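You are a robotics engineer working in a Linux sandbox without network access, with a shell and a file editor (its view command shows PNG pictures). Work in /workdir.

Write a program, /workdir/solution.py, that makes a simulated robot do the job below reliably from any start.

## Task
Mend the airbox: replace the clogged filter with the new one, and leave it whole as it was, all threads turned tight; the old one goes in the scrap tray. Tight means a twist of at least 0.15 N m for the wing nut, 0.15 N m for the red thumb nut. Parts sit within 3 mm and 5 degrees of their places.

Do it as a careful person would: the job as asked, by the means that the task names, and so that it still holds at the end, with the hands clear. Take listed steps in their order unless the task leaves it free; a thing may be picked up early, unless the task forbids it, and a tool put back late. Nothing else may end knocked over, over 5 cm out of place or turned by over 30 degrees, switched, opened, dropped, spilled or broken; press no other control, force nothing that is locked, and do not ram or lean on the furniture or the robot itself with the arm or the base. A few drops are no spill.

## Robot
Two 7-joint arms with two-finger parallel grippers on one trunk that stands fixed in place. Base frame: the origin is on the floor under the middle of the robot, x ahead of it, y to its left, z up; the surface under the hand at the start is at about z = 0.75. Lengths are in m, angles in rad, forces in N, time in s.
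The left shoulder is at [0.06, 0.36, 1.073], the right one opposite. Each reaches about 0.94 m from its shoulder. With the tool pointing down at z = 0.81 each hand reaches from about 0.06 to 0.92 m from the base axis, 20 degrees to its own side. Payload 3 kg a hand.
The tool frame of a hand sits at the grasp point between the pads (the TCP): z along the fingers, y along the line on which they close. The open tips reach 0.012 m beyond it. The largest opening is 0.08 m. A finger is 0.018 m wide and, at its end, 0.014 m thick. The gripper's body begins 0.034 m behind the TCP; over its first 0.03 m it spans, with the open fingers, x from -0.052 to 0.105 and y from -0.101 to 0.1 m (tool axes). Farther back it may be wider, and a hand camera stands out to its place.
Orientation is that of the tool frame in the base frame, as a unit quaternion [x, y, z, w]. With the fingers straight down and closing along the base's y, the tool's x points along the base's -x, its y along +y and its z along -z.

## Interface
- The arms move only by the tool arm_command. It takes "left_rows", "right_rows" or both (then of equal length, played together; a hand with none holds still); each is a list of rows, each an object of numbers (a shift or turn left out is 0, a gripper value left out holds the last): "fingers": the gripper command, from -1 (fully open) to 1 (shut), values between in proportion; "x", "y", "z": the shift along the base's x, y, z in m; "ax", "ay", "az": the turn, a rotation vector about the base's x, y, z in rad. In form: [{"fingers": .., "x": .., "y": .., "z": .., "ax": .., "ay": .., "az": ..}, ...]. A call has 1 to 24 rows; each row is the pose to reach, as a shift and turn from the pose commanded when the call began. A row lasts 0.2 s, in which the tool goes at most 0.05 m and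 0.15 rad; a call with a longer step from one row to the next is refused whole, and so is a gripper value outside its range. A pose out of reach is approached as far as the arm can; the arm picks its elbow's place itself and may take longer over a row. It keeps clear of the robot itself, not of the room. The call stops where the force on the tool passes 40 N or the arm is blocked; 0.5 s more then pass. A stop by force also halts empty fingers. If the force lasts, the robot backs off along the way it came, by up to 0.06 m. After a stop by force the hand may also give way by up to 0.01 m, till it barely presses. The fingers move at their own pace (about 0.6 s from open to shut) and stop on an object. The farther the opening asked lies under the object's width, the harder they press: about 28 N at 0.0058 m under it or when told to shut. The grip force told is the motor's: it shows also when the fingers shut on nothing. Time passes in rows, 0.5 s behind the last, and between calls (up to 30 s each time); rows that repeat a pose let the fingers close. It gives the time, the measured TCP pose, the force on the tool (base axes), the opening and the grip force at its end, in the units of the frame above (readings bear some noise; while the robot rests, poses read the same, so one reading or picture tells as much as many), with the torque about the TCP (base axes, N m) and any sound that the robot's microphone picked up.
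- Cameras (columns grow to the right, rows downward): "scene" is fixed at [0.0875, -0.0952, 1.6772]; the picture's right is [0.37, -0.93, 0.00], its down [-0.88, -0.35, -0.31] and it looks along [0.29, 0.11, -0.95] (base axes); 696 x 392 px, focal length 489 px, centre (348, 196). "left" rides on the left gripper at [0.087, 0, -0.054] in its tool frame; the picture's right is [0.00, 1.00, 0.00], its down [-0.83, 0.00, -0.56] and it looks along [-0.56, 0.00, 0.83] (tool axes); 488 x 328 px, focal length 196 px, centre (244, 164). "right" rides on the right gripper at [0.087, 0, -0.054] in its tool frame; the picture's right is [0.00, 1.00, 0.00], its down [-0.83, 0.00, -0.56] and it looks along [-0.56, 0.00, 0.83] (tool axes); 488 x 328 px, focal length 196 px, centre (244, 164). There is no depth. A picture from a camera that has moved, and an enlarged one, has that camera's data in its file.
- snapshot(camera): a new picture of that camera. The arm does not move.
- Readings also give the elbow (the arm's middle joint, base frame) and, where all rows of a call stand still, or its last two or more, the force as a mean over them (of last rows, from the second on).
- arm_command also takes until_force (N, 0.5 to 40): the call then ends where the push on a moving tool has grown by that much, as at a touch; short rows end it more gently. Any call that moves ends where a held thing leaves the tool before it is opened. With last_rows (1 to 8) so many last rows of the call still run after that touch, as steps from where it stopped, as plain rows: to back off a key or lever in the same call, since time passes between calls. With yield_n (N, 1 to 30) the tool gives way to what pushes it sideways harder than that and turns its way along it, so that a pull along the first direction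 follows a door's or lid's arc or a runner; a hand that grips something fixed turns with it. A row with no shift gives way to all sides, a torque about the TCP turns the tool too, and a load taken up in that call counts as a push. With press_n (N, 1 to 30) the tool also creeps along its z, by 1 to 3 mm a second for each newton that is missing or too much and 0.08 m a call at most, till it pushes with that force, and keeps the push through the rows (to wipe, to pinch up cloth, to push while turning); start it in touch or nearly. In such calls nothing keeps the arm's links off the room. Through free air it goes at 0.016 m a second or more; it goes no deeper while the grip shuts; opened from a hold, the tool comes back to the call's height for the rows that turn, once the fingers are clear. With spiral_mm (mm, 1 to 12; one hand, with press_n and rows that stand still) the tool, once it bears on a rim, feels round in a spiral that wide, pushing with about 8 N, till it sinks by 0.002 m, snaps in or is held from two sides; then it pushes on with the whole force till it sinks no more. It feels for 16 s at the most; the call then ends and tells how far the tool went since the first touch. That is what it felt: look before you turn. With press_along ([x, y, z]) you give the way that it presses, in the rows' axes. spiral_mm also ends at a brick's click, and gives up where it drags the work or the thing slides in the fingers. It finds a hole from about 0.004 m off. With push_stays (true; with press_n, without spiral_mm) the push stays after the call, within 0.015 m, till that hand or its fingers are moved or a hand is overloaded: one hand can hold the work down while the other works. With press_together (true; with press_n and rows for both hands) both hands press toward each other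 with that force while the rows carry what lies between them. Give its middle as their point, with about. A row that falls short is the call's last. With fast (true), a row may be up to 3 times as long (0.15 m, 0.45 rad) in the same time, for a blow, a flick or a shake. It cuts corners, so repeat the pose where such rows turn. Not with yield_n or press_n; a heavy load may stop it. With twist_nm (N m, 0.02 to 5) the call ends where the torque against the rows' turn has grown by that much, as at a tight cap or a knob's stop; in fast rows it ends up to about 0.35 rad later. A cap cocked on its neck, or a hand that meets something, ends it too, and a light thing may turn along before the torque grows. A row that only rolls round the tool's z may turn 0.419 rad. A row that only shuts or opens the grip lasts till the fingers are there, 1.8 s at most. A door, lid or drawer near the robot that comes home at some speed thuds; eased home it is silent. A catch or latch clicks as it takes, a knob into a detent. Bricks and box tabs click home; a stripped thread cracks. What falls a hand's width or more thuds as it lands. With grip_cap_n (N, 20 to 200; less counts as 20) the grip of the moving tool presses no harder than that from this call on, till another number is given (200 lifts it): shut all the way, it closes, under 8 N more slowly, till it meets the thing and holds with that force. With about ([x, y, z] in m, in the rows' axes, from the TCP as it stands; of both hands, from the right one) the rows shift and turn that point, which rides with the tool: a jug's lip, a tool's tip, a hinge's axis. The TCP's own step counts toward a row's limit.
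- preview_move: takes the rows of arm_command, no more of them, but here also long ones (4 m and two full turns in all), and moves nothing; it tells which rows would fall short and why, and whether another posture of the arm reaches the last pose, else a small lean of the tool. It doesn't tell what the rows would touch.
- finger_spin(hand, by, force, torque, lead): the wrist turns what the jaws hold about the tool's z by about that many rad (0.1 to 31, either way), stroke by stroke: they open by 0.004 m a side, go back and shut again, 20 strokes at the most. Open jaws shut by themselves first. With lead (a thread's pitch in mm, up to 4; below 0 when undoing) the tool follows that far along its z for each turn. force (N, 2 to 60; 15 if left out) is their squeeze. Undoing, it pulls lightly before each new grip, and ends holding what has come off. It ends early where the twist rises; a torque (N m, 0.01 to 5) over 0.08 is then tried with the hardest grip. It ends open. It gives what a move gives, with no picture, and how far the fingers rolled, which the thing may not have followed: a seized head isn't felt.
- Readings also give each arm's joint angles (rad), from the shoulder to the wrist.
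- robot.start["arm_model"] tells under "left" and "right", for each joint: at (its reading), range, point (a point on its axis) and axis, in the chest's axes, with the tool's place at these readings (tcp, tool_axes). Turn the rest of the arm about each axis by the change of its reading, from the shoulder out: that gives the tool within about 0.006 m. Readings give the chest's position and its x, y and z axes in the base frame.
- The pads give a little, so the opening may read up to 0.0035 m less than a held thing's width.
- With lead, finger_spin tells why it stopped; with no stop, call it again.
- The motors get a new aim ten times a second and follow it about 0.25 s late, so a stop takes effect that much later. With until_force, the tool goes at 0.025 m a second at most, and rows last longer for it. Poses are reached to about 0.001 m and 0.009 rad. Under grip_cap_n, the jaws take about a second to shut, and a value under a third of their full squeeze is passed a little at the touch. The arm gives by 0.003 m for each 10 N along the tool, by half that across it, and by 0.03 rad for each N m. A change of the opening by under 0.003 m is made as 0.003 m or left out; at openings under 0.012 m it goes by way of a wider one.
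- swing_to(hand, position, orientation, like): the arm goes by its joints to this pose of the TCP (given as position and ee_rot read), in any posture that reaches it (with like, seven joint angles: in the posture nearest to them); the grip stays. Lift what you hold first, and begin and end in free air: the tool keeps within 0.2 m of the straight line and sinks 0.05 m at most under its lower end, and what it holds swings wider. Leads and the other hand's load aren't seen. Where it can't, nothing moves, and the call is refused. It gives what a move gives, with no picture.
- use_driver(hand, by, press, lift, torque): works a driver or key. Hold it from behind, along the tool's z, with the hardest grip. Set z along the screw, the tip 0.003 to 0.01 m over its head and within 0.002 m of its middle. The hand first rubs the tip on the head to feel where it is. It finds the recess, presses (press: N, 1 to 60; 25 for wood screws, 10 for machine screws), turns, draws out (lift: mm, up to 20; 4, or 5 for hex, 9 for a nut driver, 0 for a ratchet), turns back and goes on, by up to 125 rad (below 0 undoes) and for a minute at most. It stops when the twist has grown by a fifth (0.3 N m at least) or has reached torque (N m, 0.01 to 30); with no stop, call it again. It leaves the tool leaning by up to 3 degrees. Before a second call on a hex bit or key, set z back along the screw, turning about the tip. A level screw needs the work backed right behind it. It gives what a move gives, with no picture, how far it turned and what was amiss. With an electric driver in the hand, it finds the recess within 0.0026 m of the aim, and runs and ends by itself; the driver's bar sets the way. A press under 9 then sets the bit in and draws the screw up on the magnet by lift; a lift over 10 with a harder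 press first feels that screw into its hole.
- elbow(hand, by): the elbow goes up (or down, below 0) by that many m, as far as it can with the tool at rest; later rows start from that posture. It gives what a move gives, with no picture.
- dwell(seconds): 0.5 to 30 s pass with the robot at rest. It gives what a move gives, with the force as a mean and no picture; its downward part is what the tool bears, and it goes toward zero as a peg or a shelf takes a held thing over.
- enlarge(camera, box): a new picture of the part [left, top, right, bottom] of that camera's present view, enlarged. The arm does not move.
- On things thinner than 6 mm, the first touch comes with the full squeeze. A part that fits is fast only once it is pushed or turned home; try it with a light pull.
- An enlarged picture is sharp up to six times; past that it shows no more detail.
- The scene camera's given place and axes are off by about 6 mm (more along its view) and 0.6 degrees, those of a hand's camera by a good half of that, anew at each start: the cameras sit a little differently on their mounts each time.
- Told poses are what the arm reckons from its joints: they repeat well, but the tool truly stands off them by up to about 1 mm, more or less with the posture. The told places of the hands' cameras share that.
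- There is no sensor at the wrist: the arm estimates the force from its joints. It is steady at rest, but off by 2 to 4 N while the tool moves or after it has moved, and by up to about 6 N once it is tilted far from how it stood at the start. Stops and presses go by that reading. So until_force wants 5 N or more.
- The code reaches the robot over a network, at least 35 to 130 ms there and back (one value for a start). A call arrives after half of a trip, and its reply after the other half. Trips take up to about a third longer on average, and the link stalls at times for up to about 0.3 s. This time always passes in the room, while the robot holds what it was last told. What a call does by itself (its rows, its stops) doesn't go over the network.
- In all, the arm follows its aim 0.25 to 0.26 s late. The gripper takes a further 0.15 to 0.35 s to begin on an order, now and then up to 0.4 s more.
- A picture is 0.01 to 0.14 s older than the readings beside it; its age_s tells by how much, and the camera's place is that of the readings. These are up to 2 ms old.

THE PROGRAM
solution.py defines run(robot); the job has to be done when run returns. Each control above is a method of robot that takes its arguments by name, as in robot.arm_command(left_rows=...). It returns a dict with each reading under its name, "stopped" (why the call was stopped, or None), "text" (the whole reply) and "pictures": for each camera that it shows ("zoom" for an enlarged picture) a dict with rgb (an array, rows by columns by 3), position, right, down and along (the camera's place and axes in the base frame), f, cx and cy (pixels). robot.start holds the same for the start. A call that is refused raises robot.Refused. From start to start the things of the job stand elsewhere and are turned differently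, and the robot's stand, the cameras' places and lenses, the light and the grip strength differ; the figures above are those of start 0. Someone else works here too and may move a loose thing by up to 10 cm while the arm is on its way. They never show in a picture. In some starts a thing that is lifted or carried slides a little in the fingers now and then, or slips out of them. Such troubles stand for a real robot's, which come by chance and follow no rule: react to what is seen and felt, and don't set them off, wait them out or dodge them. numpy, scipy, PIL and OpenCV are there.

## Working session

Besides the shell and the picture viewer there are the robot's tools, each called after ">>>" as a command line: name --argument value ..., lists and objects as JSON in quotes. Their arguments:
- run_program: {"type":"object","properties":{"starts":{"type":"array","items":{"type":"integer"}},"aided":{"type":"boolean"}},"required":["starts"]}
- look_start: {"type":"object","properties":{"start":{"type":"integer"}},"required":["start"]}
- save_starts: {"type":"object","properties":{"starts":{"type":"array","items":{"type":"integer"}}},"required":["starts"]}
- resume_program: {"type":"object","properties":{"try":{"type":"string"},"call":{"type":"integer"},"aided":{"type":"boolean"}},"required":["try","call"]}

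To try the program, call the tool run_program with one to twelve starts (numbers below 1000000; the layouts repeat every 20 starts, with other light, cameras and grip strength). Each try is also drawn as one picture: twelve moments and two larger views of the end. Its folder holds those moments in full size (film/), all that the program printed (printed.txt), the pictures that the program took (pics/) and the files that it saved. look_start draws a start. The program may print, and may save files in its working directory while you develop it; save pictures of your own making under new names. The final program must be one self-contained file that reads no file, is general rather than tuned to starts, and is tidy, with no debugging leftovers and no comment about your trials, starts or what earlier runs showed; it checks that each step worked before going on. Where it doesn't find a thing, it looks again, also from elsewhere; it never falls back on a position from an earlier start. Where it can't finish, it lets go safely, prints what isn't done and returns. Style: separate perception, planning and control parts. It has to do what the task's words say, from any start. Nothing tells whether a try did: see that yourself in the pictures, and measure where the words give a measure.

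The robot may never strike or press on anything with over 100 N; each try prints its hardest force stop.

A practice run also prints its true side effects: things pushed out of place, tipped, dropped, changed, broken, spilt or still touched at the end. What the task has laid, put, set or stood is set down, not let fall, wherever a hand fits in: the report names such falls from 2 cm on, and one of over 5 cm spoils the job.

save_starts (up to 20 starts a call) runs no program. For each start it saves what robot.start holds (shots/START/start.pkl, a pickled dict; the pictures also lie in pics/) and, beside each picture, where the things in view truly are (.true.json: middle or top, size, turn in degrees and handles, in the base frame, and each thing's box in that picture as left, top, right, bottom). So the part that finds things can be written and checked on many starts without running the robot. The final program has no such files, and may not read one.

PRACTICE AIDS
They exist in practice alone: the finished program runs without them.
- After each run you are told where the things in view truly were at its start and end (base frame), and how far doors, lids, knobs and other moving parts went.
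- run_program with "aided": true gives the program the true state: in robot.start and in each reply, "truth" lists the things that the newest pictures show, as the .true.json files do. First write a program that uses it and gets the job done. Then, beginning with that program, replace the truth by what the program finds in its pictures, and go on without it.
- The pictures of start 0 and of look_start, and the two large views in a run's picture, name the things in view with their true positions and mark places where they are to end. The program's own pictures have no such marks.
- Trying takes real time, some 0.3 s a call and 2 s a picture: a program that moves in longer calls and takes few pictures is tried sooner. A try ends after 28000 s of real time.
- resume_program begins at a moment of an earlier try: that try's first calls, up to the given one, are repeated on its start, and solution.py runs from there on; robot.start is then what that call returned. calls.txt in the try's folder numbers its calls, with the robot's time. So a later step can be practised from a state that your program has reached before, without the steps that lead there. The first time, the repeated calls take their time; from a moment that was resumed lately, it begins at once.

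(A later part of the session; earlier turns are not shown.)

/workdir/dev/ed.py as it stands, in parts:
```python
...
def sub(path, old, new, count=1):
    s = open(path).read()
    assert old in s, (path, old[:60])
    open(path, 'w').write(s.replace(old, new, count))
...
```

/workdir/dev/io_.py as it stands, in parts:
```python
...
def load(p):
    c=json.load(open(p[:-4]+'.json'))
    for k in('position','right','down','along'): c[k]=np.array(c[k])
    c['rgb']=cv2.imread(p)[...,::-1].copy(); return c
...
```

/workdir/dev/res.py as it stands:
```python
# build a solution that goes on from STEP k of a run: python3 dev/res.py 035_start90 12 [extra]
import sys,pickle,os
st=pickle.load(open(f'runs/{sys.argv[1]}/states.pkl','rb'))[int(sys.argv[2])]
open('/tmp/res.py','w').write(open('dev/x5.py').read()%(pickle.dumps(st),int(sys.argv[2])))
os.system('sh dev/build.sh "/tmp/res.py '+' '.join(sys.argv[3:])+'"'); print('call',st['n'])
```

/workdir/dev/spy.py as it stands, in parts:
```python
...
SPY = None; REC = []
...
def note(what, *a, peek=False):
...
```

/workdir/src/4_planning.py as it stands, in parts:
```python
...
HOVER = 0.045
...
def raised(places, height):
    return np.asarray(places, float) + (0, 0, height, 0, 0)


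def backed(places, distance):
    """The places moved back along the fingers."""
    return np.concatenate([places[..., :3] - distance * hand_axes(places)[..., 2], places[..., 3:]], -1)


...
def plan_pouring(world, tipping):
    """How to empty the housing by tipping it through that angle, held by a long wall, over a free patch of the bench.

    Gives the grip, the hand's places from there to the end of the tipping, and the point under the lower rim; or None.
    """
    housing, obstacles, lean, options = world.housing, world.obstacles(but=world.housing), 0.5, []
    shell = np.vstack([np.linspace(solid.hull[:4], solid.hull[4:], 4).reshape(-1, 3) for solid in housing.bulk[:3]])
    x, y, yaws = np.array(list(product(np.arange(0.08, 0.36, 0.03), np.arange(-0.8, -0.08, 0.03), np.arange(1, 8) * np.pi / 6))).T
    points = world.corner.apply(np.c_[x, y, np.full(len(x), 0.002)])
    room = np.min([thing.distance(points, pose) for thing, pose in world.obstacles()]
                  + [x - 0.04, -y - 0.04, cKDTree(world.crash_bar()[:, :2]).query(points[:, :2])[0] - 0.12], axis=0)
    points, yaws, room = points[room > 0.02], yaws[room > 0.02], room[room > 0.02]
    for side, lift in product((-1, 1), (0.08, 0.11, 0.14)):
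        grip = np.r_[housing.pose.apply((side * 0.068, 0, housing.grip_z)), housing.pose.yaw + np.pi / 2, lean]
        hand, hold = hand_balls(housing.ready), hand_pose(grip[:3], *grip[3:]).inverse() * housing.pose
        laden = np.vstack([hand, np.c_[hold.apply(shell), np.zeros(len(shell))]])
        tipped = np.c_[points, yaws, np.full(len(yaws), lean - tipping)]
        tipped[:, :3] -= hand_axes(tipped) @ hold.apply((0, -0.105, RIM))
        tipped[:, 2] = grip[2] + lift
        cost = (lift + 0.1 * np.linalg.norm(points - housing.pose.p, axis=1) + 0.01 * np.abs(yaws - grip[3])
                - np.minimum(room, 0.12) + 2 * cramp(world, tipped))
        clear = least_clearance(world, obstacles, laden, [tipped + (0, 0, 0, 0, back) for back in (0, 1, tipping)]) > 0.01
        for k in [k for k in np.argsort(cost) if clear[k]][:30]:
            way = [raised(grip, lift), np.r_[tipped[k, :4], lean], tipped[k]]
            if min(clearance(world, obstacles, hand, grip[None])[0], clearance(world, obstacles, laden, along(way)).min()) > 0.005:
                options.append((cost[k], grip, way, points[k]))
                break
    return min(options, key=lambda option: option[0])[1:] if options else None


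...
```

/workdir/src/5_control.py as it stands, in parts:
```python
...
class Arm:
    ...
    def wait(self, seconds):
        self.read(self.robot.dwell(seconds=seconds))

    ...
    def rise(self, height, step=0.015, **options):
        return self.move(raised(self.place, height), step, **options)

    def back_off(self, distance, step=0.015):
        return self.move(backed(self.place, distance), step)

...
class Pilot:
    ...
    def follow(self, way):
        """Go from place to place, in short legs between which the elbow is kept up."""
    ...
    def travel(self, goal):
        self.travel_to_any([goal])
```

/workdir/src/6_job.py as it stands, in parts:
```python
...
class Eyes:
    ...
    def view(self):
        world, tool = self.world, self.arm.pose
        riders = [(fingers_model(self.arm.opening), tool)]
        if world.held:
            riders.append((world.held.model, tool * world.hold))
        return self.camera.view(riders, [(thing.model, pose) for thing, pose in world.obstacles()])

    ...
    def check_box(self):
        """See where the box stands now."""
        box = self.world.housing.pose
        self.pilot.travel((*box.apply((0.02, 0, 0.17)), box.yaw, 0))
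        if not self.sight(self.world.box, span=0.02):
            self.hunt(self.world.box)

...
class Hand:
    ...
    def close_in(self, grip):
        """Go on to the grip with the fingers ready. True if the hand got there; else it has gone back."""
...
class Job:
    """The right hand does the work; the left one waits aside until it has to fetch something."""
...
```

```bash
cd /workdir; cat src/3_perception.py
```

```text
# ----------------------------------------------------------------------------
# Perception
# ----------------------------------------------------------------------------


def ramp(values, low, high):
    return np.clip((values - low) / (high - low), 0, 1)


class View:
    """A picture with its camera, and the (model, pose) pairs that ride on the hand or stand about."""

    def __init__(self, picture, mount_error=None, riders=(), others=()):
        self.rgb = np.asarray(picture["rgb"])
        self.f, self.centre = picture["f"], np.array([picture["cx"], picture["cy"]]) - 0.5
        axes = np.array([picture["right"], picture["down"], picture["along"]], float).T
        self.told = Pose(picture["position"], Rotation.from_matrix(axes).as_matrix())
        self.pose = self.told * (mount_error or Pose())
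        self.riders, self.blockers = list(riders), [*riders, *others]
        self.size = np.array(self.rgb.shape[1::-1])
        self.tone = cv2.GaussianBlur(np.log(self.rgb.astype(np.float32) + 30), (0, 0), 0.7)
        self._maps = {}

    def project(self, points):
        q = self.pose.local(points)
        return self.centre + self.f * q[..., :2] / np.maximum(q[..., 2:], 1e-3)

    def shows(self, points, border=3):
        pixels = self.project(points)
        return ((pixels > border) & (pixels < self.size - 1 - border)).all(-1)

    def at_height(self, pixels, z):
        """Where the rays of these pixels meet the level z."""
        flat = (np.asarray(pixels, float) - self.centre) / self.f
        rays = np.concatenate([flat, np.ones_like(flat[..., :1])], -1) @ self.pose.R.T
        return self.pose.p + rays * (z - self.pose.p[2]) / np.minimum(rays[..., 2:], -1e-3)

    def scale(self, point):
        """Pixels to the metre at that point."""
        return self.f / max(self.pose.local(point)[2], 0.02)

    def normals(self, points, tangents):
        along = self.project(points + 1e-4 * tangents) - self.project(points)
        along /= np.linalg.norm(along, axis=-1, keepdims=True) + 1e-12
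        return np.stack([-along[..., 1], along[..., 0]], -1)

    def sample(self, image, points):
        """The image's values where the points show; 0 outside the picture."""
        pixels = np.rint(self.project(points)).astype(int)
        u, v = pixels[..., 0], pixels[..., 1]
        inside = (u >= 0) & (u < self.size[0]) & (v >= 0) & (v < self.size[1])
        return image[v * inside, u * inside] * inside

    def beside(self, things):
        """1 at the pixels that none of the (model, pose) pairs covers."""
        mask = np.ones(self.rgb.shape[:2], np.uint8)
        for model, pose in things:
            for solid in model.solids:
                pixels = np.clip(self.project(pose.apply(solid.hull)), -1e4, 1e4).astype(np.int32)
                cv2.fillConvexPoly(mask, cv2.convexHull(pixels), 0)
        return mask.astype(np.float32)

    def clear(self, but=None):
        """1 at the pixels that nothing on the hand covers."""
        riders = [(model, pose) for model, pose in self.riders if model is not but]
        key = ("clear", len(riders))
        if key not in self._maps:
            self._maps[key] = self.beside(riders)
        return self._maps[key]

    def tint(self, name):
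        """Per pixel how much it has that colour (0 to 1)."""
        if name not in self._maps:
            r, g, b = np.log(cv2.GaussianBlur(self.rgb.astype(np.float32), (0, 0), 0.7) + 6).transpose(2, 0, 1)
            redness, yellowness = r - g, g - b
            self._maps[name] = {
                "red": ramp(redness - 0.4 * np.maximum(yellowness, 0), 0.22, 0.42),
                "yellow": ramp(yellowness - 0.5 * redness, 0.45, 0.7),
                "brass": ramp(yellowness - redness, 0.18, 0.38),
                "blue": ramp(-redness - yellowness, 0.3, 0.6),
            }[name]
        return self._maps[name]

    def edge_field(self, blur):
        """Per pixel the doubled angle of the colour gradient, as a complex number: near 1 in size on clean edges."""
        blur = round(max(blur, 0.7) * 2) / 2
        if blur not in self._maps:
            tone = cv2.GaussianBlur(self.tone, (0, 0), max(0.5, 0.4 * blur))
            gx, gy = (cv2.Scharr(tone, cv2.CV_32F, *d) / 32 for d in ((1, 0), (0, 1)))
            power = (gx * gx + gy * gy).sum(2)
            floor = 6 * np.percentile(power, 40) + 1e-6
            real, imaginary, power = (cv2.GaussianBlur(image, (0, 0), blur) for image in
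                                      ((gx * gx - gy * gy).sum(2), 2 * (gx * gy).sum(2), power))
            self._maps[blur] = ((real + 1j * imaginary) / (power + floor)).astype(np.complex64)
        return self._maps[blur]

    def agreement(self, points, tangents, blur=1.0, shifts=np.zeros((1, 3))):
        """For each shift and edge point how well the picture shows such an edge there (-1 to 1)."""
        n = self.normals(points, tangents)
        field = self.sample(self.edge_field(blur), points + shifts[:, None])
        return (field * (n[:, 0] - 1j * n[:, 1]) ** 2).real

    def nearest_edges(self, pixels, normals, reach):
        """Along each normal, the offset of the likeliest edge (pixels) and a weight for it."""
        offsets = np.arange(-np.ceil(2 * reach) - 1, np.ceil(2 * reach) + 1.1, 0.5)
        side = np.stack([normals[:, 1], -normals[:, 0]], -1)
        profile = 0
        for k in (-1.5, 0, 1.5):
            at = (pixels + k * side)[:, None] + offsets[:, None] * normals[:, None]
            at = at.astype(np.float32)
            profile = profile + cv2.remap(self.tone, at[..., 0], at[..., 1], cv2.INTER_CUBIC,
                                          borderMode=cv2.BORDER_REPLICATE) / 3
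        slope = np.linalg.norm(profile[:, 2:] - profile[:, :-2], axis=2)
        before, here, after = slope[:, :-2], slope[:, 1:-1], slope[:, 2:]
        offsets = offsets[2:-2]
        strength = here / (here + 0.06)
        merit = ((here >= before) & (here > after)) * strength * np.exp(-0.5 * (offsets / reach) ** 2)
        k, rows = merit.argmax(1), np.arange(len(pixels))
        a, b, c = before[rows, k], here[rows, k], after[rows, k]
        fine = np.clip(0.25 * (a - c) / np.minimum(a - 2 * b + c, -1e-9), -0.25, 0.25)
        return offsets[k] + fine, strength[rows, k] ** 2 * (merit[rows, k] > 0)


ALL_WAYS = np.eye(6)
ON_A_LEVEL = ALL_WAYS[[0, 1, 5]]
ON_A_LEVEL_ROUND = ALL_WAYS[[0, 1]]


def solve_edges(place, count, reaches):
    """Fit parameters so that model edges lie on picture edges.

    place(x) gives a list of (view, points, tangents); reaches are the search widths in metres.
    """
    x = np.zeros(count)
    for reach in reaches:
        targets = []
        for view, points, tangents in place(x):
            pixels, normals = view.project(points), view.normals(points, tangents)
            width = max(reach * view.scale(points.mean(0)), 1.0)
            offsets, weights = view.nearest_edges(pixels, normals, width)
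            targets.append((pixels + offsets[:, None] * normals, normals, weights, width))

        def misses(x):
            return np.concatenate([((view.project(points) - goal) * normals).sum(1) / width
                                   for (view, points, _), (goal, normals, _, width) in zip(place(x), targets)])

        weights = np.concatenate([t[2] for t in targets])
        miss = misses(x)
        slopes = np.array([(misses(x + 1e-5 * e) - miss) / 1e-5 for e in np.eye(count)]).T
        step = np.zeros(count)
        for softness in (1.0, 0.6, 0.4, 0.4):
            w = weights / (1 + ((miss + slopes @ step) / softness) ** 2) ** 2
            normal = slopes.T @ (w[:, None] * slopes)
            step = -np.linalg.solve(normal + 1e-4 * np.diag(np.diag(normal)) + 30 * np.eye(count),
                                    slopes.T @ (w * miss))
        x = x + step
    return x


def likeness(model, pose, views, shifts=np.zeros((1, 3)), slack=0.0, most=400):
    """How well the views show the model at the pose moved by each shift: about 0 by chance, 1 at best."""
    edges = paint = shown = expected = 0
    for view in views:
        points, tangents = model.seen_edges(pose, view) if len(shifts) == 1 else model.facing_edges(pose, view.pose.p)
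        every = len(points) // most + 1
        points, tangents = pose.apply(points[::every]), tangents[::every] @ pose.R.T
        mask = view.clear(model)
        clear = view.sample(mask, points + shifts[:, None]) if len(shifts) > 1 else np.ones((1, len(points)))
        marks = view.agreement(points, tangents, max(1.0, slack * view.scale(pose.p)), shifts)
        edges, shown, expected = edges + (marks * clear).sum(1), shown + clear.sum(1), expected + len(points)
        if model.tint:
            spots = pose.apply(model.paint) + shifts[:, None]
            share = view.sample(view.tint(model.tint) * mask, spots).sum(1) / (view.sample(mask, spots).sum(1) + 0.5)
            paint = paint + share * clear.sum(1)
    count = np.maximum(shown, 0.5 * expected) + 5
    return (edges + paint) / (2 * count) if model.tint else edges / count


def spill(model, pose, view):
    """How much of the band round the model's outline has its colour too, where nothing else accounts for that."""
    corners = np.clip(view.project(pose.apply(model.hull)), -1e4, 1e4).astype(np.int32)
    outside = cv2.fillConvexPoly(np.ones(view.rgb.shape[:2], np.uint8), cv2.convexHull(corners), 0)
    distance = cv2.distanceTransform(outside, cv2.DIST_L2, 3) / view.scale(pose.p)
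    coloured = [b for b in view.blockers if b[0].tint and b[0] is not model]
    band = (distance > 0.0015) & (distance < 0.005) & (view.beside(coloured) > 0)
    return float((view.tint(model.tint) * band).sum() / (band.sum() + 1))


def refine(model, pose, views, ways, reach=0.002):
    """Move the pose in the given ways (rows: shift, turn) onto the edges that the views show."""
    for reaches in (reach * np.array([1, 1, 0.6, 0.6]), np.minimum(0.6 * reach, [0.0007, 0.0005, 0.0004, 0.0003, 0.0003])):
        seen = [(view, *model.seen_edges(pose, view)) for view in views]
        seen = [s for s in seen if len(s[1]) >= 8]
        if not seen:
            break

        def shifted(x, start=pose):
            return start.moved(*np.split(x @ ways, 2))

        def place(x):
            at = shifted(x)
            return [(view, at.apply(points), tangents @ at.R.T) for view, points, tangents in seen]

        pose = shifted(solve_edges(place, len(ways), reaches))
    return pose


def grid(span, step, first, second):
    """Shifts that fill a square in the plane of two axes."""
    ticks = np.arange(-span, span + step / 2, step)
    return (ticks[:, None, None] * np.asarray(first) + ticks[:, None] * np.asarray(second)).reshape(-1, 3)


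def no_handicap(pose):
    return 0.0


def best_match(model, views, guesses, shifts, step, ways, keep, handicap=no_handicap):
    """Try every shift of every guess and refine the best few; a handicap of 1 rules a pose out.

    Gives the best pose and its score.
    """
    found = []
    for pose in guesses:
        scores = likeness(model, pose, views, shifts, 0.6 * step, most=90)
        found += [(scores[k], pose.moved(shifts[k])) for k in np.argsort(-scores)[:8]]
    starts = []
    for _, pose in sorted(found, key=lambda f: -f[0]):
        if len(starts) < keep and all(np.abs(pose.apply(model.hull) - other.apply(model.hull)).max() > 2.5 * step
                                      for other in starts) and handicap(pose) < 1:
            starts.append(pose)
    found = []
    for start in starts:
        pose = refine(model, start, views, ways, step)
        spilt = np.mean([spill(model, pose, view) for view in views]) if model.tint else 0.0
        found.append((pose, float(likeness(model, pose, views)[0] - handicap(pose) - min(0.6 * spilt, 0.12))))
    return max(found, key=lambda f: f[1], default=(guesses[0], 0.0))


def tiled(views, guesses, span, step):
    """Guesses and shifts that cover the level square round each guess, in tiles over which the model looks alike."""
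    distance = min(np.linalg.norm(view.pose.p - guesses[0].p) for view in views)
    tiles = int(np.ceil(span / (0.2 * distance)))
    middles = (2 * np.arange(tiles) + 1 - tiles) * span / tiles
    return ([guess.moved((x, y, 0)) for x, y, guess in product(middles, middles, guesses)],
            grid(span / tiles, step, (1, 0, 0), (0, 1, 0)))


def search(model, views, guess, span, swing=np.pi, step=None, keep=4, handicap=no_handicap):
    """Find the model on the level of the guess, within span of it and turned by swing at most."""
    step = step or max(model.radius / 25, 2 / max(view.scale(guess.p) for view in views), span / 40)
    angles = [0.0]
    if model.symmetry:
        swing = min(swing, model.symmetry / 2)
        angles = np.linspace(-swing, swing, 2 * int(np.ceil(swing * model.radius / step / 1.5)) + 1)
    guesses, shifts = tiled(views, [guess.moved(spin=(0, 0, angle)) for angle in angles], span, step)
    return best_match(model, views, guesses, shifts, step, ON_A_LEVEL if model.symmetry else ON_A_LEVEL_ROUND, keep, handicap)


def search_lying(model, views, point, rests, span, heights, step, allowed):
    """Find the model in one of the rests, with its middle within span of the point and at one of the heights over it."""
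    guesses, shifts = tiled(views, model.lying_at(point, rests), span, step)
    shifts = np.vstack([shifts + height * UP for height in heights])
    return best_match(model, views, guesses, shifts, step, ALL_WAYS, 12, lambda pose: float(not allowed(pose)))


def search_in_hand(model, views, tool, hold, rolls, span=0.006):
    """Find how the model lies between the fingers, having slid or swung from the hold (its pose in the tool frame)."""
    x, y, z = tool.R.T
    still = np.zeros(3)
    ways = [np.r_[axis, still] for axis in (x, y, z)] + [np.r_[still, z]] * bool(model.symmetry)
    step = max(model.radius / 80, 0.0004, span / 20)

    def crosswise(pose):
        return 0.09 * min(abs(tool.local(pose.p)[0] - hold.p[0]) / span, 1)

    def match(pitches, ways):
        guesses = [tool * Pose(R=turn((0, pitch, 0))) * hold * Pose(R=turn((0, 0, roll)))
                   for pitch in pitches for roll in rolls]
        return best_match(model, views, guesses, grid(span, step, x, z), step, np.array(ways), 5, crosswise)

    slid, swung = match([0], ways), match(np.linspace(-0.21, 0.21, 7), ways + [np.r_[still, y]])
    return swung if swung[1] > slid[1] + 0.04 else slid


def search_on_stud(model, views, seat, swing):
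    """Find a nut anywhere on the length of its stud."""
    shifts = np.vstack([grid(0.003, 0.0006, (1, 0, 0), (0, 1, 0)) + (0, 0, z) for z in np.arange(-0.001, 0.009, 0.001)])
    angles = np.linspace(-swing, swing, 2 * int(swing / 0.07) + 1) if model.symmetry else [0]
    ways = ALL_WAYS[[0, 1, 2, 5] if model.symmetry else [0, 1, 2]]
    return best_match(model, views, [seat.moved(spin=(0, 0, a)) for a in angles], shifts, 0.0006, ways, 5)


def blobs(view, tint, z, smallest, largest, known=()):
    """Places on the level z of the patches of that colour whose area (square metres) is within the bounds.

    Patches on the coloured ones among the known (model, pose) pairs do not count.
    """
    mask = np.ones(view.rgb.shape[:2], np.float32)
    for model, pose in sorted(known, key=lambda k: k[1].p[2]):
        mask[view.beside([(model, pose)]) == 0] = not model.tint
    mask = view.clear() * cv2.erode(mask, np.ones((5, 5)))
    count, _, stats, middles = cv2.connectedComponentsWithStats((view.tint(tint) * mask > 0.5).astype(np.uint8))
    places = [(view.at_height(middles[k], z), stats[k, cv2.CC_STAT_AREA]) for k in range(1, count)]
    places.sort(key=lambda p: -p[1])
    return [place for place, area in places if smallest < area / view.scale(place) ** 2 < largest]


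def crossing(eyes, marks):
    """The point nearest to the lines from the eyes through the marks, and by how much the lines miss it."""
    ways = [(mark - eye) / np.linalg.norm(mark - eye) for eye, mark in zip(eyes, marks)]
    across = [np.eye(3) - np.outer(way, way) for way in ways]
    point = np.linalg.pinv(sum(across)) @ sum(a @ eye for a, eye in zip(across, eyes))
    return point, max(np.linalg.norm(a @ (point - eye)) for a, eye in zip(across, eyes))


def find_coloured(model, views, z):
    """The best match of a coloured thing that stands on the level z, anywhere in the views."""
    area = np.pi * model.radius ** 2
    places = [p for view in views for p in blobs(view, model.tint, z + 0.8 * model.height, 0.15 * area, 3 * area)[:4]]
    found = [search(model, views, Pose((*p[:2], z)), 0.6 * model.radius, keep=1) for p in places if p[0] < 0.8]
    return max(found, key=lambda f: f[1], default=(None, 0.0))


def find_closed_box(cover, views):
    """The cover on the box, by its two red nuts. Gives its pose and likeness."""
    found = []
    for view in views:
        nuts = blobs(view, "red", BENCH + RIM + 0.018, 0.0002, 0.0012)[:8]
        for a, b in product(nuts, nuts):
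            if abs(np.linalg.norm(a - b) - 2 * STUD_Y) < 0.015 and a[1] > b[1]:
                guess = Pose.level(*(a + b)[:2] / 2, BENCH + RIM, np.arctan2(b[0] - a[0], a[1] - b[1]))
                pose = refine(cover, guess, [view], ON_A_LEVEL, 0.005)
                found.append((pose, float(likeness(cover, pose, [view], slack=0.003)[0])))
    return max(found, key=lambda f: f[1], default=(None, 0.0))


def find_bench_corner(views, box, tray):
    """The bench's front left corner, from the edges where its light top ends: before the box and left of the tray.

    Gives its pose and the weaker edge's contrast.
    """
    def contrast(points, inward):
        total = 0
        for view in views:
            tone = view.tone.mean(2)
            inner, outer = points + 0.005 * inward, points - 0.005 * inward
            shown = view.sample(view.clear(), inner) * view.sample(view.clear(), outer)
            total = total + (np.clip(view.sample(tone, inner) - view.sample(tone, outer), 0, 0.3) * shown).mean(1)
        return total / 0.3 / len(views)

    found = []
    for yaw in np.arange(-0.2, 0.201, 0.02):
        frame = Pose.level(box.p[0], box.p[1], BENCH, yaw)
        fronts = np.arange(-0.35, -0.06, 0.002)
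        lefts = max(frame.local(tray.p)[1], 0.05) + np.arange(0.04, 0.35, 0.002)
        front = contrast(frame.apply([[(x, y, 0) for y in np.arange(-0.45, 0.25, 0.01)] for x in fronts]), frame.R[:, 0])
        x0 = fronts[front.argmax()]
        left = contrast(frame.apply([[(x0 + x, y, 0) for x in np.arange(0, 0.25, 0.01)] for y in lefts]), -frame.R[:, 1])
        found.append((frame * Pose((x0, lefts[left.argmax()], 0)), front.max(), left.max()))
    pose, front, left = max(found, key=lambda f: 2 * f[1] + f[2])
    return pose, float(min(front, left))


def fit_mount(views, model, pose, error):
    """Fit the hand camera's error on its mount and the model's pose together."""
    for reaches in ([0.006, 0.005, 0.004, 0.003, 0.002], [0.0015, 0.001, 0.0007], [0.0005, 0.0004, 0.0003, 0.0003]):
        for view in views:
            view.pose = view.told * error
        chosen = [view for view in views if view.scale(pose.p) * reaches[0] < 15]
        seen = [(view, *model.seen_edges(pose, view)) for view in chosen]
        seen = [s for s in seen if len(s[1]) >= 8]
        if not seen:
            break

        def changed(x, error=error, pose=pose):
            return error.moved(x[:3], x[3:6]), pose.moved((x[6], x[7], 0), (0, 0, x[8]))

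        def place(x):
            mount, at = changed(x)
            for view in views:
                view.pose = view.told * mount
            return [(view, at.apply(points), tangents @ at.R.T) for view, points, tangents in seen]

        x = solve_edges(place, 9, reaches)
        place(x)
        error, pose = changed(x)
    return error, pose


def calibrate(ahead, reverse, others, model, pose):
    """Find the hand camera's true place on its mount from views of one thing.

    The reverse views are taken half a turn of the hand from those ahead, which doubles the sideways error.
    Gives the mount's error, the thing's pose and the least likeness among the views.
    """
    def slid(shift):
        """Camera and thing shifted together on the level, which looks the same in the views ahead."""
        return error.moved(ahead[-1].told.R.T @ shift), pose.moved(shift)

    error, pose = fit_mount(ahead, model, pose, Pose())
    error, pose = slid(ahead[-1].told.R @ error.p * (-1, -1, 0))
    for view in reverse:
        view.pose = view.told * error
    error, pose = slid((search(model, reverse, pose, 0.028, 0.03, 0.001)[0].p - pose.p) / 2)
    views = ahead + reverse + others
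    error, pose = fit_mount(views, model, pose, error)
    return error, pose, min(float(likeness(model, pose, [view])[0]) for view in views)


class Camera:
    """A hand camera, with what has been learnt about its place on the mount."""

    def __init__(self, robot, name):
        self.robot, self.name, self.error = robot, name, Pose()

    def view(self, riders, others):
        return View(self.robot.snapshot(camera=self.name)["pictures"][self.name], self.error, riders, others)

    def close_up(self, view, point, radius):
        """An enlarged picture of the ball of that radius, while the hand still stands as for the view."""
        half = view.size / view.size[1] * np.clip(radius * view.scale(point), view.size[1] / 12, view.size[1] / 2)
        middle = np.clip(view.project(point) + 0.5, half, view.size - half)
        box = np.rint(np.r_[middle - half, middle + half]).astype(int).tolist()
        picture = self.robot.enlarge(camera=self.name, box=box)["pictures"]["zoom"]
        return View(picture, self.error, view.riders, view.blockers[len(view.riders):])
```

```bash
cd /workdir; cat dev/x5.py; cat dev/ed.py; cat dev/st.py; cat /tmp/t.py; cat dev/sheet.py
```

```text
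ST = pickle.loads(%r)
def _run(robot):
    job = Job(robot); restore(ST)
    left = job.handler.helper.arm
    steps_ = job.steps()[%d:]
    job.steps = lambda: steps_
    job.run()
import os; os.chdir('/workdir')
G,M,V,P,C,J=['src/'+f for f in ('1_geometry.py','2_models.py','3_perception.py','4_planning.py','5_control.py','6_job.py')]
def sub(path, old, new, count=1):
    s = open(path).read()
    assert old in s, (path, old[:60])
    open(path, 'w').write(s.replace(old, new, count))
def block(path, start, end, new):
    s = open(path).read(); a = s.index(start); b = s.index(end, a + 1)
    open(path, 'w').write(s[:a] + new + s[b:])
from bundle import *; import pickle,time
np.set_printoptions(precision=3, suppress=True, linewidth=200)
def state(run,k=None):
    S=pickle.load(open(f'runs/{run}/states.pkl','rb')); st=S[max(S) if k is None else k]; w=World()
    T={t.name:t for t in w.parts+[w.housing,w.tray,w.leaflet]}; un=lambda p:p and Pose(*p)
    for n,p in st['things'].items(): T[n].pose=un(p)
    w.corner,w.inside=un(st['corner']),[T[n] for n in st['inside']]; return w
import sys; sys.path.insert(0,'/workdir/dev'); sys.path.insert(0,'/workdir')
from st import *
w=state('043_start106'); t=time.time(); r=plan_pouring(w,2.2); print(time.time()-t, r)
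import glob
for d in sorted(glob.glob('runs/040_start*'))+sorted(glob.glob('runs/035_start*')):
    try: w=state(d[5:],7)
    except KeyError: continue
    w.wing_nut.pose=None; t=time.time(); r=plan_pouring(w,2.2)
    print(d[5:], '%.1f'%(time.time()-t), r and (w.housing.pose.local(r[0][:3])[0].round(2), r[1][2], r[2][:2], w.corner.local(r[2])[:2]))
import glob, sys, re
from PIL import Image, ImageDraw
d, a, b = sys.argv[1], int(sys.argv[2]), int(sys.argv[3])
fs = sorted((int(re.search(r'(\d+)_right', f)[1]), f) for f in glob.glob(f'runs/{d}/pics/*_right.png'))
fs = [x for x in fs if a <= x[0] <= b][:20]
S = Image.new('RGB', (325 * 4, 218 * ((len(fs) + 3) // 4)))
for k, (n, f) in enumerate(fs):
    t = Image.open(f).convert('RGB').resize((325, 218)); ImageDraw.Draw(t).text((3, 3), str(n), fill=(255, 255, 0)); S.paste(t, (325 * (k % 4), 218 * (k // 4)))
S.save(sys.argv[4] if len(sys.argv) > 4 else '/tmp/a.png')
```

```bash
cd /workdir; python3 - <<'E'
import sys; sys.path.insert(0,'dev')
from ed import *
sub(P,"cost = (lift + 0.1 * np.linalg.norm(points - housing.pose.p, axis=1)","cost = (3 * lift + 0.1 * np.linalg.norm(points - housing.pose.p, axis=1)")
E
cat > dev/x7.py <<'E'

# ---- dev: pouring experiment
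def _steps(self):
    w, h, arm = self.world, self.handler, self.handler.arm
    def pour():
        housing = w.housing
        h.eyes.check_box()
        grip, way, spot = plan_pouring(w, 2.2)
        note("plan", grip, [x.round(3).tolist() for x in way], spot)
        arm.grip(housing.ready)
        h.pilot.travel(backed(grip, HOVER))
        h.eyes.view()
        print(h.close_in(grip))
        arm.grip(0.0)
        note("gripped", housing, peek=True)
        h.pilot.follow(way[:1]); note("up", housing, peek=True); SPY.snapshot(camera='scene')
        h.pilot.follow(way[1:2]); note("over", housing, peek=True); SPY.snapshot(camera='scene')
        for k in range(1, 7):
            h.pilot.follow([way[1] + (way[2] - way[1]) * k / 6]); note("tip", housing, peek=True); note("nut", w.wing_nut, peek=True)
            if k % 2 == 0: SPY.snapshot(camera='scene')
        arm.wait(1.0); note("nut", w.wing_nut, peek=True)
        h.pilot.follow([way[1], way[0], raised(grip, 0.02)]); note("back", housing, peek=True)
        arm.rise(-0.025, 0.002, until_force=6)
        arm.grip(housing.ready); arm.back_off(HOVER)
        h.eyes.check_box(); SPY.snapshot(camera='scene')
    return [None] * 12 + [("pour", pour)]
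Job.steps = _steps
E
python3 dev/res.py 043_start106 12 dev/x7.py; python3 /tmp/t.py | head -8
```

```text
call 68
0.23042035102844238 (array([ 0.414, -0.085,  0.814,  1.406,  0.5  ]), [array([ 0.414, -0.085,  0.954,  1.406,  0.5  ]), array([0.356, 0.153, 0.954, 3.665, 0.5  ]), array([ 0.356,  0.153,  0.954,  3.665, -1.7  ])], array([0.341, 0.066, 0.752]))
040_start100 0.2 (np.float64(0.07), array([ 0.498,  0.008,  0.924,  1.571, -1.7  ]), array([0.43 , 0.065]), array([ 0.2 , -0.23]))
040_start101 0.3 (np.float64(-0.07), array([ 0.43 ,  0.015,  0.894,  2.094, -1.7  ]), array([0.46 , 0.098]), array([ 0.23, -0.2 ]))
040_start102 0.4 (np.float64(0.07), array([ 0.607, -0.037,  0.894,  1.571, -1.7  ]), array([0.539, 0.02 ]), array([ 0.26, -0.23]))
040_start103 0.2 (np.float64(-0.07), array([ 0.368,  0.113,  0.894,  2.094, -1.7  ]), array([0.398, 0.197]), array([ 0.17, -0.2 ]))
040_start104 0.3 (np.float64(0.07), array([ 0.648,  0.06 ,  0.894,  1.571, -1.7  ]), array([0.58 , 0.117]), array([ 0.2 , -0.23]))
040_start105 0.2 (np.float64(-0.07), array([ 0.581, -0.258,  0.954,  1.047, -1.7  ]), array([ 0.669, -0.243]), array([ 0.29, -0.59]))
040_start106 0.2 (np.float64(0.07), array([ 0.356,  0.153,  0.954,  3.665, -1.7  ]), array([0.341, 0.066]), array([ 0.11, -0.23]))
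```

>>> resume_program --try "043_start106" --call 68 --aided true

```text
start 106: the program ran to its end; ended at 191 s after 30 calls; force stops 0; side effects: none; picture: runs/044_start106/film.png
truly, at the start (base frame, m): air filter housing middle [0.358, -0.081, 0.795], turned -100.0 degrees; new filter middle [0.355, -0.277, 0.779], turned -106.0 degrees; housing cover middle [0.344, -0.078, 0.836], turned -100.0 degrees; red thumb nut middle [0.359, 0.0, 0.833], turned -100.0 degrees; red thumb nut middle [0.33, -0.157, 0.833], turned -100.0 degrees; scrap tray top [0.391, 0.166, 0.754], turned -86.0 degrees; airbox leaflet middle [0.608, -0.136, 0.883], turned -93.0 degrees; scrap tray middle [0.391, 0.166, 0.765], turned -86.0 degrees
truly, at the end (base frame, m): air filter housing middle [0.359, -0.081, 0.795], turned -100.0 degrees; new filter middle [0.355, -0.277, 0.779], turned -106.0 degrees; housing cover middle [0.345, -0.078, 0.836], turned -100.0 degrees; red thumb nut middle [0.359, 0.0, 0.833], turned -100.0 degrees; red thumb nut middle [0.331, -0.157, 0.839], turned 130.0 degrees; scrap tray top [0.391, 0.166, 0.754], turned -86.0 degrees
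Looking for the housing.
Stopped: the housing was not found.
Not done: pour.
cpu 20
```

```bash
cd /workdir; head -3 runs/043_start106/calls.txt; tail -4 runs/043_start106/calls.txt; wc -l runs/043_start106/calls.txt; tail -5 runs/043_start106/log.txt | cut -c1-200
```

```text
1 1.0 s arm_command
2 4.4 s arm_command
3 5.5 s arm_command
323 571.6 s enlarge
324 575.2 s arm_command
325 577.4 s arm_command
326 578.3 s elbow
326 runs/043_start106/calls.txt
sight c68 housing at[0.3472, -0.0741, 0.75] yaw-9.4 err[-0.01  0.63  0.  ] tyaw-10.0 tilt0 0.6747
STEP c68 12
  c69 t575 n11  p[0.3663, -0.0792, 1.24] y-0.16 F[0.6, -1.0, -0.8] Mz-0.05 w0.0086 g0.0 q-0.5,0.1  
  c70 t577 n8  p[0.4492, -0.3006, 1.24] y0.00 F[-0.3, 0.5, -0.6] Mz0.08 w0.0086 g0.0 q-0.5,-0.2  
  c71 t578 n0 {'hand': 'right', 'by': 0.3} p[0.4491, -0.3003, 1.2399] y0.00 F[-0.2, 0.2, -0.7] Mz0.11 w0.0086 g0.0 q-0.5,-0.2  
```

>>> resume_program --try "043_start106" --call 323 --aided true

```text
start 106: the program ran to its end; ended at 673 s after 104 calls; force stops 0; side effects: none; picture: runs/045_start106/film.png
truly, at the start (base frame, m): air filter housing middle [0.358, -0.081, 0.795], turned -100.0 degrees; new filter middle [0.355, -0.277, 0.779], turned -106.0 degrees; housing cover middle [0.344, -0.078, 0.836], turned -100.0 degrees; red thumb nut middle [0.359, 0.0, 0.833], turned -100.0 degrees; red thumb nut middle [0.33, -0.157, 0.833], turned -100.0 degrees; scrap tray top [0.391, 0.166, 0.754], turned -86.0 degrees; airbox leaflet middle [0.608, -0.136, 0.883], turned -93.0 degrees; scrap tray middle [0.391, 0.166, 0.765], turned -86.0 degrees
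truly, at the end (base frame, m): air filter housing middle [0.36, -0.078, 0.795], turned -100.0 degrees; new filter middle [0.355, -0.277, 0.779], turned -106.0 degrees; filter end plate middle [0.536, 0.204, 0.757], turned -90.0 degrees; housing cover middle [0.4, -0.44, 0.766], turned -135.0 degrees; wing nut middle [0.303, -0.165, 0.762], turned -173.0 degrees; red thumb nut middle [0.28, 0.16, 0.759], turned 137.0 degrees; red thumb nut middle [0.505, 0.116, 0.759], turned 111.0 degrees; clogged filter middle [0.393, 0.167, 0.783], turned -90.0 degrees; scrap tray top [0.391, 0.166, 0.754], turned -86.0 degrees
True
The airbox is mended.
cpu 4
```

```bash
cd /workdir; grep -v '^  c' runs/045_start106/log.txt | cut -c1-220; grep '^  c' runs/045_start106/log.txt | awk 'NR%3==0' | cut -c1-160 | head -40
```

```text
STEP c0 12
sight c4 housing at[0.3473, -0.0742, 0.75] yaw-9.5 err[0.09 0.53 0.  ] tyaw-10.0 tilt0 0.6965
plan c4 [ 0.41 -0.09  0.81  1.41  0.5 ] [[0.414, -0.085, 0.954, 1.405, 0.5], [0.356, 0.153, 0.954, 3.665, 0.5], [0.356, 0.153, 0.954, 3.665, -1.7]] [0.34 0.07 0.75]
gripped c18 housing T([0.361, -0.077, 0.795], -100.0, 0) H([0.361, -0.077], -100.0)
   MOVED 21 air filter housing [0.361, -0.077, 0.795] -100.0 [0.36, -0.077, 0.935] -100.0
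up c21 housing T([0.36, -0.077, 0.935], -100.0, 0) H([0.36, -0.077], -100.0)
STALE c30 housing [ 0.35 -0.07] -> [0.383, 0.106, 0.935] 29.0 0
   MOVED 30 air filter housing [0.36, -0.077, 0.935] -100.0 [0.383, 0.106, 0.935] 29.0
over c30 housing T([0.383, 0.106, 0.935], 29.0, 0) H([0.383, 0.106], 29.0)
STALE c31 housing [ 0.35 -0.07] -> [0.383, 0.105, 0.935] 29.0 0
tip c35 housing T([0.377, 0.103, 0.936], 30.0, 22) H([0.377, 0.103], 30.0)
nut c36 wing nut T([0.336, 0.022, 0.93], 31.0, 22) H([0.377, 0.103], 30.0)
STALE c41 housing [ 0.35 -0.07] -> [0.372, 0.1, 0.939] 30.0 42
tip c41 housing T([0.372, 0.1, 0.939], 30.0, 42) H([0.372, 0.1], 30.0)
nut c42 wing nut T([0.43, 0.079, 0.858], 0.0, 42) H([0.372, 0.1], 30.0)
tip c46 housing T([0.368, 0.098, 0.944], 30.0, 63) H([0.368, 0.098], 30.0)
nut c47 wing nut T([0.4, 0.068, 0.845], -52.0, 63) H([0.368, 0.098], 30.0)
   MOVED 52 air filter housing [0.368, 0.098, 0.944] 30.0 [0.367, 0.098, 0.952] 29.0
tip c52 housing T([0.367, 0.098, 0.952], 29.0, 84) H([0.367, 0.098], 29.0)
nut c53 wing nut T([0.368, 0.049, 0.854], -58.0, 84) H([0.367, 0.098], 29.0)
tip c59 housing T([0.366, 0.095, 0.955], -152.0, 97) H([0.366, 0.095], -152.0)
nut c60 wing nut T([0.349, 0.038, 0.864], -62.0, 97) H([0.366, 0.095], -152.0)
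STALE c65 housing [ 0.35 -0.07] -> [0.365, 0.094, 0.955] -152.0 97
tip c65 housing T([0.365, 0.094, 0.955], -152.0, 97) H([0.365, 0.094], -152.0)
nut c66 wing nut T([0.347, 0.036, 0.865], -62.0, 97) H([0.365, 0.094], -152.0)
nut c69 wing nut T([0.347, 0.036, 0.865], -62.0, 97) H([0.365, 0.094], -152.0)
   MOVED 87 air filter housing [0.365, 0.094, 0.955] -152.0 [0.361, -0.078, 0.815] -100.0
back c87 housing T([0.361, -0.078, 0.815], -100.0, 0) H([0.361, -0.078], -100.0)
   MOVED 98 air filter housing [0.361, -0.078, 0.815] -100.0 [0.36, -0.078, 0.795] -100.0
sight c100 housing at[0.3464, -0.0749, 0.75] yaw-9.4 err[0.25 0.81 0.  ] tyaw-10.0 tilt0 0.6905
  c6 t577 n3  p[0.3746, -0.0751, 0.9199] y0.10 F[-0.3, -1.2, -1.9] Mz0.07 w0.0237 g0.1 q-0.1,0.1  
  c9 t581 n3  p[0.4001, -0.0686, 0.9199] y0.88 F[-0.1, -0.8, -0.9] Mz0.11 w0.0237 g0.0 q0.1,0.1  
  c12 t584 n3  p[0.4172, -0.0643, 0.8536] y1.40 F[0.2, 0.4, -0.2] Mz0.05 w0.0237 g0.1 q0.3,0.2  
  c16 t589 n6 {'until_force': 8} p[0.4141, -0.0853, 0.8138] y1.40 F[-0.5, 0.1, -0.3] Mz0.19 w0.0237 g0.1 q0.4,0.1  
  c20 t593 n3  p[0.4134, -0.0859, 0.9545] y1.40 F[1.2, 0.1, -5.3] Mz0.0 w0.0038 g32.0 q0.1,0.2  
  c25 t596 n3  p[0.3883, 0.0173, 0.9534] y2.37 F[0.9, 1.5, -5.0] Mz-0.02 w0.0038 g32.0 q0.1,0.3  
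  c28 t600 n3  p[0.3641, 0.1188, 0.9546] y-2.95 F[0.2, 0.7, -6.3] Mz0.08 w0.0038 g32.6 q0.1,0.4  
  c33 t604 n2  p[0.3551, 0.1531, 0.9539] y-2.62 F[0.1, -0.3, -5.6] Mz0.05 w0.0038 g32.2 q0.3,0.5  
  c38 t607 n0 {'hand': 'right', 'by': 0.3} p[0.3549, 0.1532, 0.9541] y-2.62 F[0.8, 0.4, -6.2] Mz0.08 w0.0038 g31.6 q0.3,0.5  
  c44 t611 n2  p[0.3553, 0.1535, 0.9539] y-2.62 F[-0.3, -1.2, -5.1] Mz0.09 w0.0038 g31.9 q0.5,0.2  
  c49 t614 n0 {'hand': 'right', 'by': 0.3} p[0.356, 0.153, 0.9536] y-2.62 F[1.1, -2.8, -4.0] Mz-0.04 w0.0038 g32.1 q0.8,0.2  
  c55 t618 n2  p[0.3554, 0.1526, 0.9539] y-2.61 F[2.0, -2.6, -3.2] Mz-0.07 w0.0038 g31.4 q1.2,0.3  
  c58 t622 n0 {'hand': 'right', 'by': 0.3} p[0.3551, 0.1521, 0.9534] y-2.62 F[0.6, -1.5, -2.8] Mz0.18 w0.0038 g32.4 q1.3,0.4  
  c63 t625 n4  p[0.3546, 0.1511, 0.9535] y-2.62 F[0.7, -2.5, -3.0] Mz0.01 w0.0038 g32.7 q1.3,0.4  
  c70 t630 n3  p[0.354, 0.151, 0.9541] y-2.61 F[0.7, -2.0, -5.1] Mz0.01 w0.0038 g31.7 q0.8,0.4  
  c73 t633 n0 {'hand': 'right', 'by': 0.3} p[0.3544, 0.1505, 0.9541] y-2.62 F[-0.2, -1.8, -4.8] Mz0.04 w0.0038 g31.9 q0.6,0.4  
  c76 t637 n3  p[0.3571, 0.1539, 0.9527] y-2.62 F[1.3, 0.7, -5.7] Mz0.06 w0.0038 g32.2 q0.2,0.3  
  c79 t641 n3  p[0.372, 0.0847, 0.9538] y3.02 F[0.2, 2.1, -6.0] Mz-0.08 w0.0038 g32.0 q0.1,0.1  
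  c82 t645 n3  p[0.3972, -0.0176, 0.9539] y2.05 F[0.2, 2.6, -5.5] Mz0.06 w0.0038 g32.2 q0.1,0.1  
  c85 t649 n2  p[0.4137, -0.0858, 0.8945] y1.40 F[0.6, -0.5, -4.6] Mz0.2 w0.0038 g32.1 q0.2,-0.1  
  c89 t655 n1  p[0.4135, -0.0857, 0.8145] y1.41 F[0.5, 0.3, 0.3] Mz0.14 w0.024 g0.0 q0.4,-0.1  
  c92 t658 n3  p[0.4087, -0.0668, 0.92] y1.14 F[0.4, 0.0, -1.1] Mz0.2 w0.024 g0.2 q0.2,-0.1  
  c95 t662 n3  p[0.384, -0.0732, 0.9204] y0.35 F[0.5, -1.5, -1.0] Mz0.09 w0.024 g0.1 q-0.0,-0.1  
  c102 t669 n11  p[0.3671, -0.0777, 1.2403] y-0.17 F[0.2, 0.3, -2.0] Mz0.1 w0.024 g0.1 q-0.4,-0.0  
```

View /workdir/runs/045_start106/film.png

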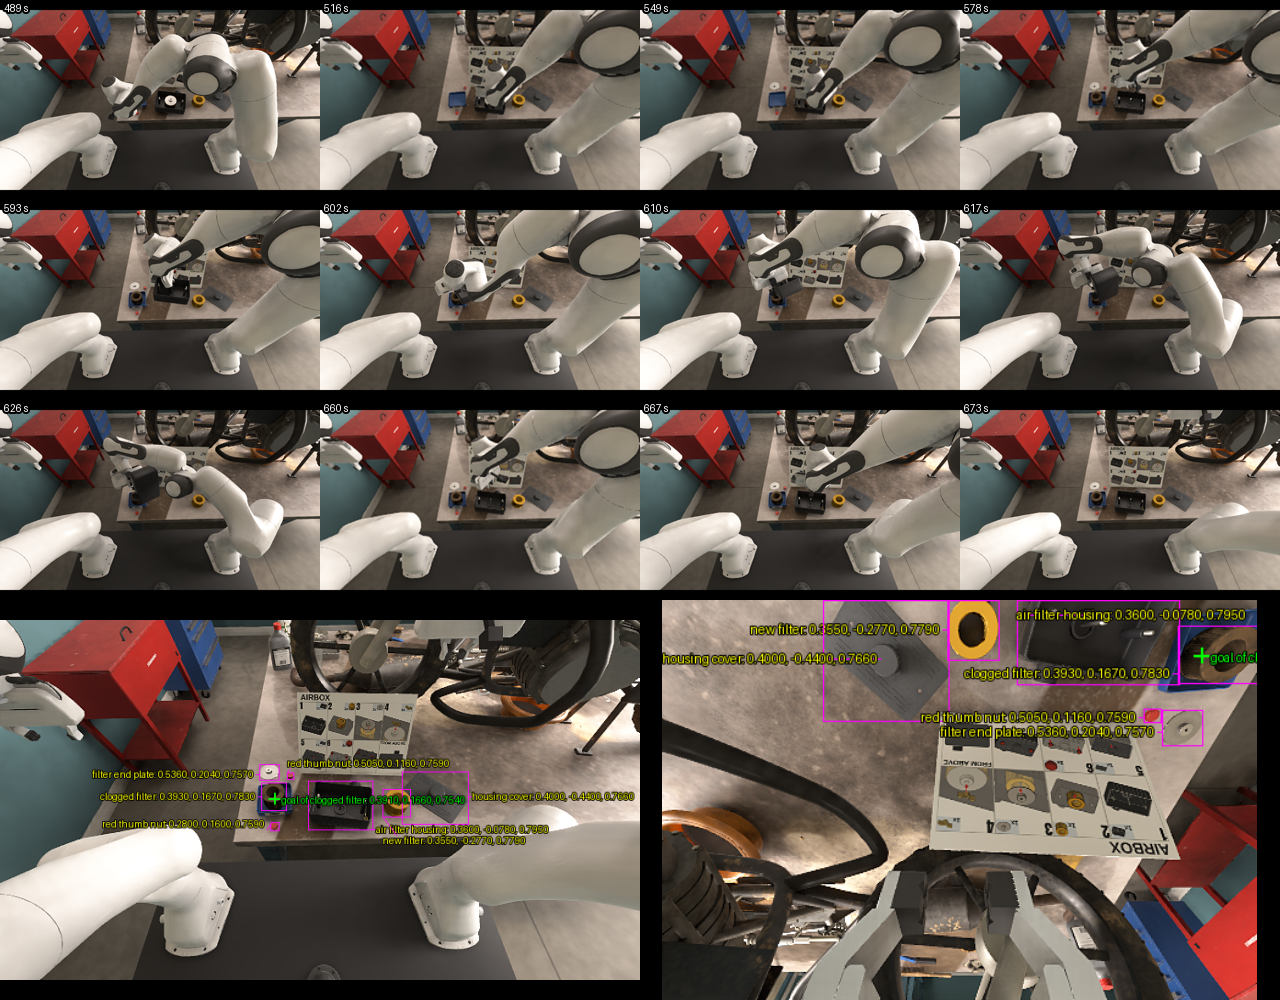

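```bash
cd /workdir; sed -n '/^tip c46/,/^nut c69/p' runs/045_start106/log.txt | cut -c1-200; ls runs/045_start106/pics | tail -22
```

```text
tip c46 housing T([0.368, 0.098, 0.944], 30.0, 63) H([0.368, 0.098], 30.0)
nut c47 wing nut T([0.4, 0.068, 0.845], -52.0, 63) H([0.368, 0.098], 30.0)
  c48 t613 n2  p[0.3561, 0.153, 0.9538] y-2.62 F[1.0, -2.3, -4.1] Mz0.03 w0.0038 g31.8 q0.8,0.2  
  c49 t614 n0 {'hand': 'right', 'by': 0.3} p[0.356, 0.153, 0.9536] y-2.62 F[1.1, -2.8, -4.0] Mz-0.04 w0.0038 g32.1 q0.8,0.2  
  c50 t615 n2  p[0.3563, 0.1539, 0.9541] y-2.61 F[-0.2, -1.8, -4.8] Mz0.17 w0.0038 g32.5 q0.9,0.2  
  c51 t616 n0 {'hand': 'right', 'by': 0.3} p[0.3563, 0.1541, 0.954] y-2.61 F[0.0, -1.7, -4.5] Mz0.16 w0.0038 g31.9 q0.9,0.2  
   MOVED 52 air filter housing [0.368, 0.098, 0.944] 30.0 [0.367, 0.098, 0.952] 29.0
tip c52 housing T([0.367, 0.098, 0.952], 29.0, 84) H([0.367, 0.098], 29.0)
nut c53 wing nut T([0.368, 0.049, 0.854], -58.0, 84) H([0.367, 0.098], 29.0)
  c55 t618 n2  p[0.3554, 0.1526, 0.9539] y-2.61 F[2.0, -2.6, -3.2] Mz-0.07 w0.0038 g31.4 q1.2,0.3  
  c56 t619 n0 {'hand': 'right', 'by': 0.3} p[0.3556, 0.1529, 0.9543] y-2.61 F[1.4, -2.7, -3.7] Mz-0.05 w0.0038 g31.7 q1.2,0.3  
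  c57 t620 n2  p[0.355, 0.1519, 0.9534] y-2.62 F[0.7, -1.4, -2.8] Mz0.22 w0.0038 g31.4 q1.3,0.4  
  c58 t622 n0 {'hand': 'right', 'by': 0.3} p[0.3551, 0.1521, 0.9534] y-2.62 F[0.6, -1.5, -2.8] Mz0.18 w0.0038 g32.4 q1.3,0.4  
tip c59 housing T([0.366, 0.095, 0.955], -152.0, 97) H([0.366, 0.095], -152.0)
nut c60 wing nut T([0.349, 0.038, 0.864], -62.0, 97) H([0.366, 0.095], -152.0)
  c61 t623 n2  p[0.3546, 0.1516, 0.9532] y-2.62 F[0.8, -2.4, -2.8] Mz0.04 w0.0038 g31.9 q1.3,0.4  
  c62 t624 n0 {'hand': 'right', 'by': 0.3} p[0.3548, 0.1512, 0.9533] y-2.62 F[0.6, -2.3, -2.8] Mz0.04 w0.0038 g31.8 q1.3,0.4  
  c63 t625 n4  p[0.3546, 0.1511, 0.9535] y-2.62 F[0.7, -2.5, -3.0] Mz0.01 w0.0038 g32.7 q1.3,0.4  
  c64 t626 n0 {'hand': 'right', 'by': 0.3} p[0.3545, 0.1511, 0.9533] y-2.62 F[0.8, -2.5, -3.1] Mz0.01 w0.0038 g31.8 q1.3,0.4  
STALE c65 housing [ 0.35 -0.07] -> [0.365, 0.094, 0.955] -152.0 97
tip c65 housing T([0.365, 0.094, 0.955], -152.0, 97) H([0.365, 0.094], -152.0)
nut c66 wing nut T([0.347, 0.036, 0.865], -62.0, 97) H([0.365, 0.094], -152.0)
  c68 t628 n0 {'seconds': 1.0} p[0.3545, 0.1511, 0.9534] y-2.62 F[0.7, -2.5, -3.0] Mz0.01 w0.0038 g32.0 q1.3,0.4  
nut c69 wing nut T([0.347, 0.036, 0.865], -62.0, 97) H([0.365, 0.094], -152.0)
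431_right.json
431_right.png
432_right.json
432_right.png
437_right.json
437_right.png
438_right.json
438_right.png
439_scene.json
439_scene.png
441_right.json
441_right.png
459_right.json
459_right.png
471_right.json
471_right.png
472_zoom.json
472_zoom.png
473_zoom.json
473_zoom.png
474_scene.json
474_scene.png
```

```bash
cd /workdir; python3 - <<'E'
import pickle,numpy as np
s=pickle.load(open('shots/0/start.pkl','rb'))
m=s['arm_model']['right']
print(type(m), m.keys() if isinstance(m,dict) else len(m))
for k,v in m.items(): print(k,v)
E
ls dev
```

```text
<class 'dict'> dict_keys(['at', 'range', 'point', 'axis', 'slides', 'tcp', 'tool_axes'])
at [0.11013, -0.2714, 0.10455, 2.48936, 0.03543, 0.92276, 0.18884]
range [[-2.86234, 2.86234], [-1.72788, 1.72788], [-2.86234, 2.86234], [0.10472, 3.03687], [-2.86234, 2.86234], [-0.57596, 3.12414], [-3.64774, 2.07694]]
point [[0.06, -0.36, 0.0], [0.06, -0.36, 0.0], [-0.0242, -0.3693, 0.3044], [0.0534, -0.3521, 0.3264], [0.4024, -0.2821, 0.1603], [0.4024, -0.2821, 0.1603], [0.4888, -0.2655, 0.0533]]
axis [[0.0, 0.0, 1.0], [-0.1099, 0.9939, 0.0], [-0.2665, -0.0295, 0.9634], [-0.2093, 0.9775, -0.028], [0.7829, 0.1503, -0.6038], [-0.1884, 0.9821, 0.0002], [-0.0001, 0.0002, -1.0]]
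slides [False, False, False, False, False, False, False]
tcp [0.4888, -0.2655, -0.0467]
tool_axes [[-1.0, -0.0007, 0.0001], [-0.0007, 1.0, 0.0002], [-0.0001, 0.0002, -1.0]]
build.sh
bundle.py
drop.py
e.py
ed.py
final.py
hunts.py
inner.py
io_.py
lg.sh
lib.py
models0.py
mont.py
ortho.py
percept.py
rec.py
res.py
sc.py
sheet.py
show.py
spy.py
st.py
sum.py
t1.py
t10.py
t11.py
t12.py
t13.py
t14.py
t15.py
t16.py
t17.py
t18.py
t19.py
t2.py
t20.py
t21.py
t22.py
t23.py
t24.py
t25.py
t26.py
t27.py
t28.py
t29.py
t3.py
t30.py
t31.py
t32.py
t33.py
t34.py
t4.py
t5.py
t6.py
t7.py
t8.py
t9.py
tw.py
viz.py
x1.py
x2.py
x3.py
x4.py
x5.py
x6.py
x7.py
```

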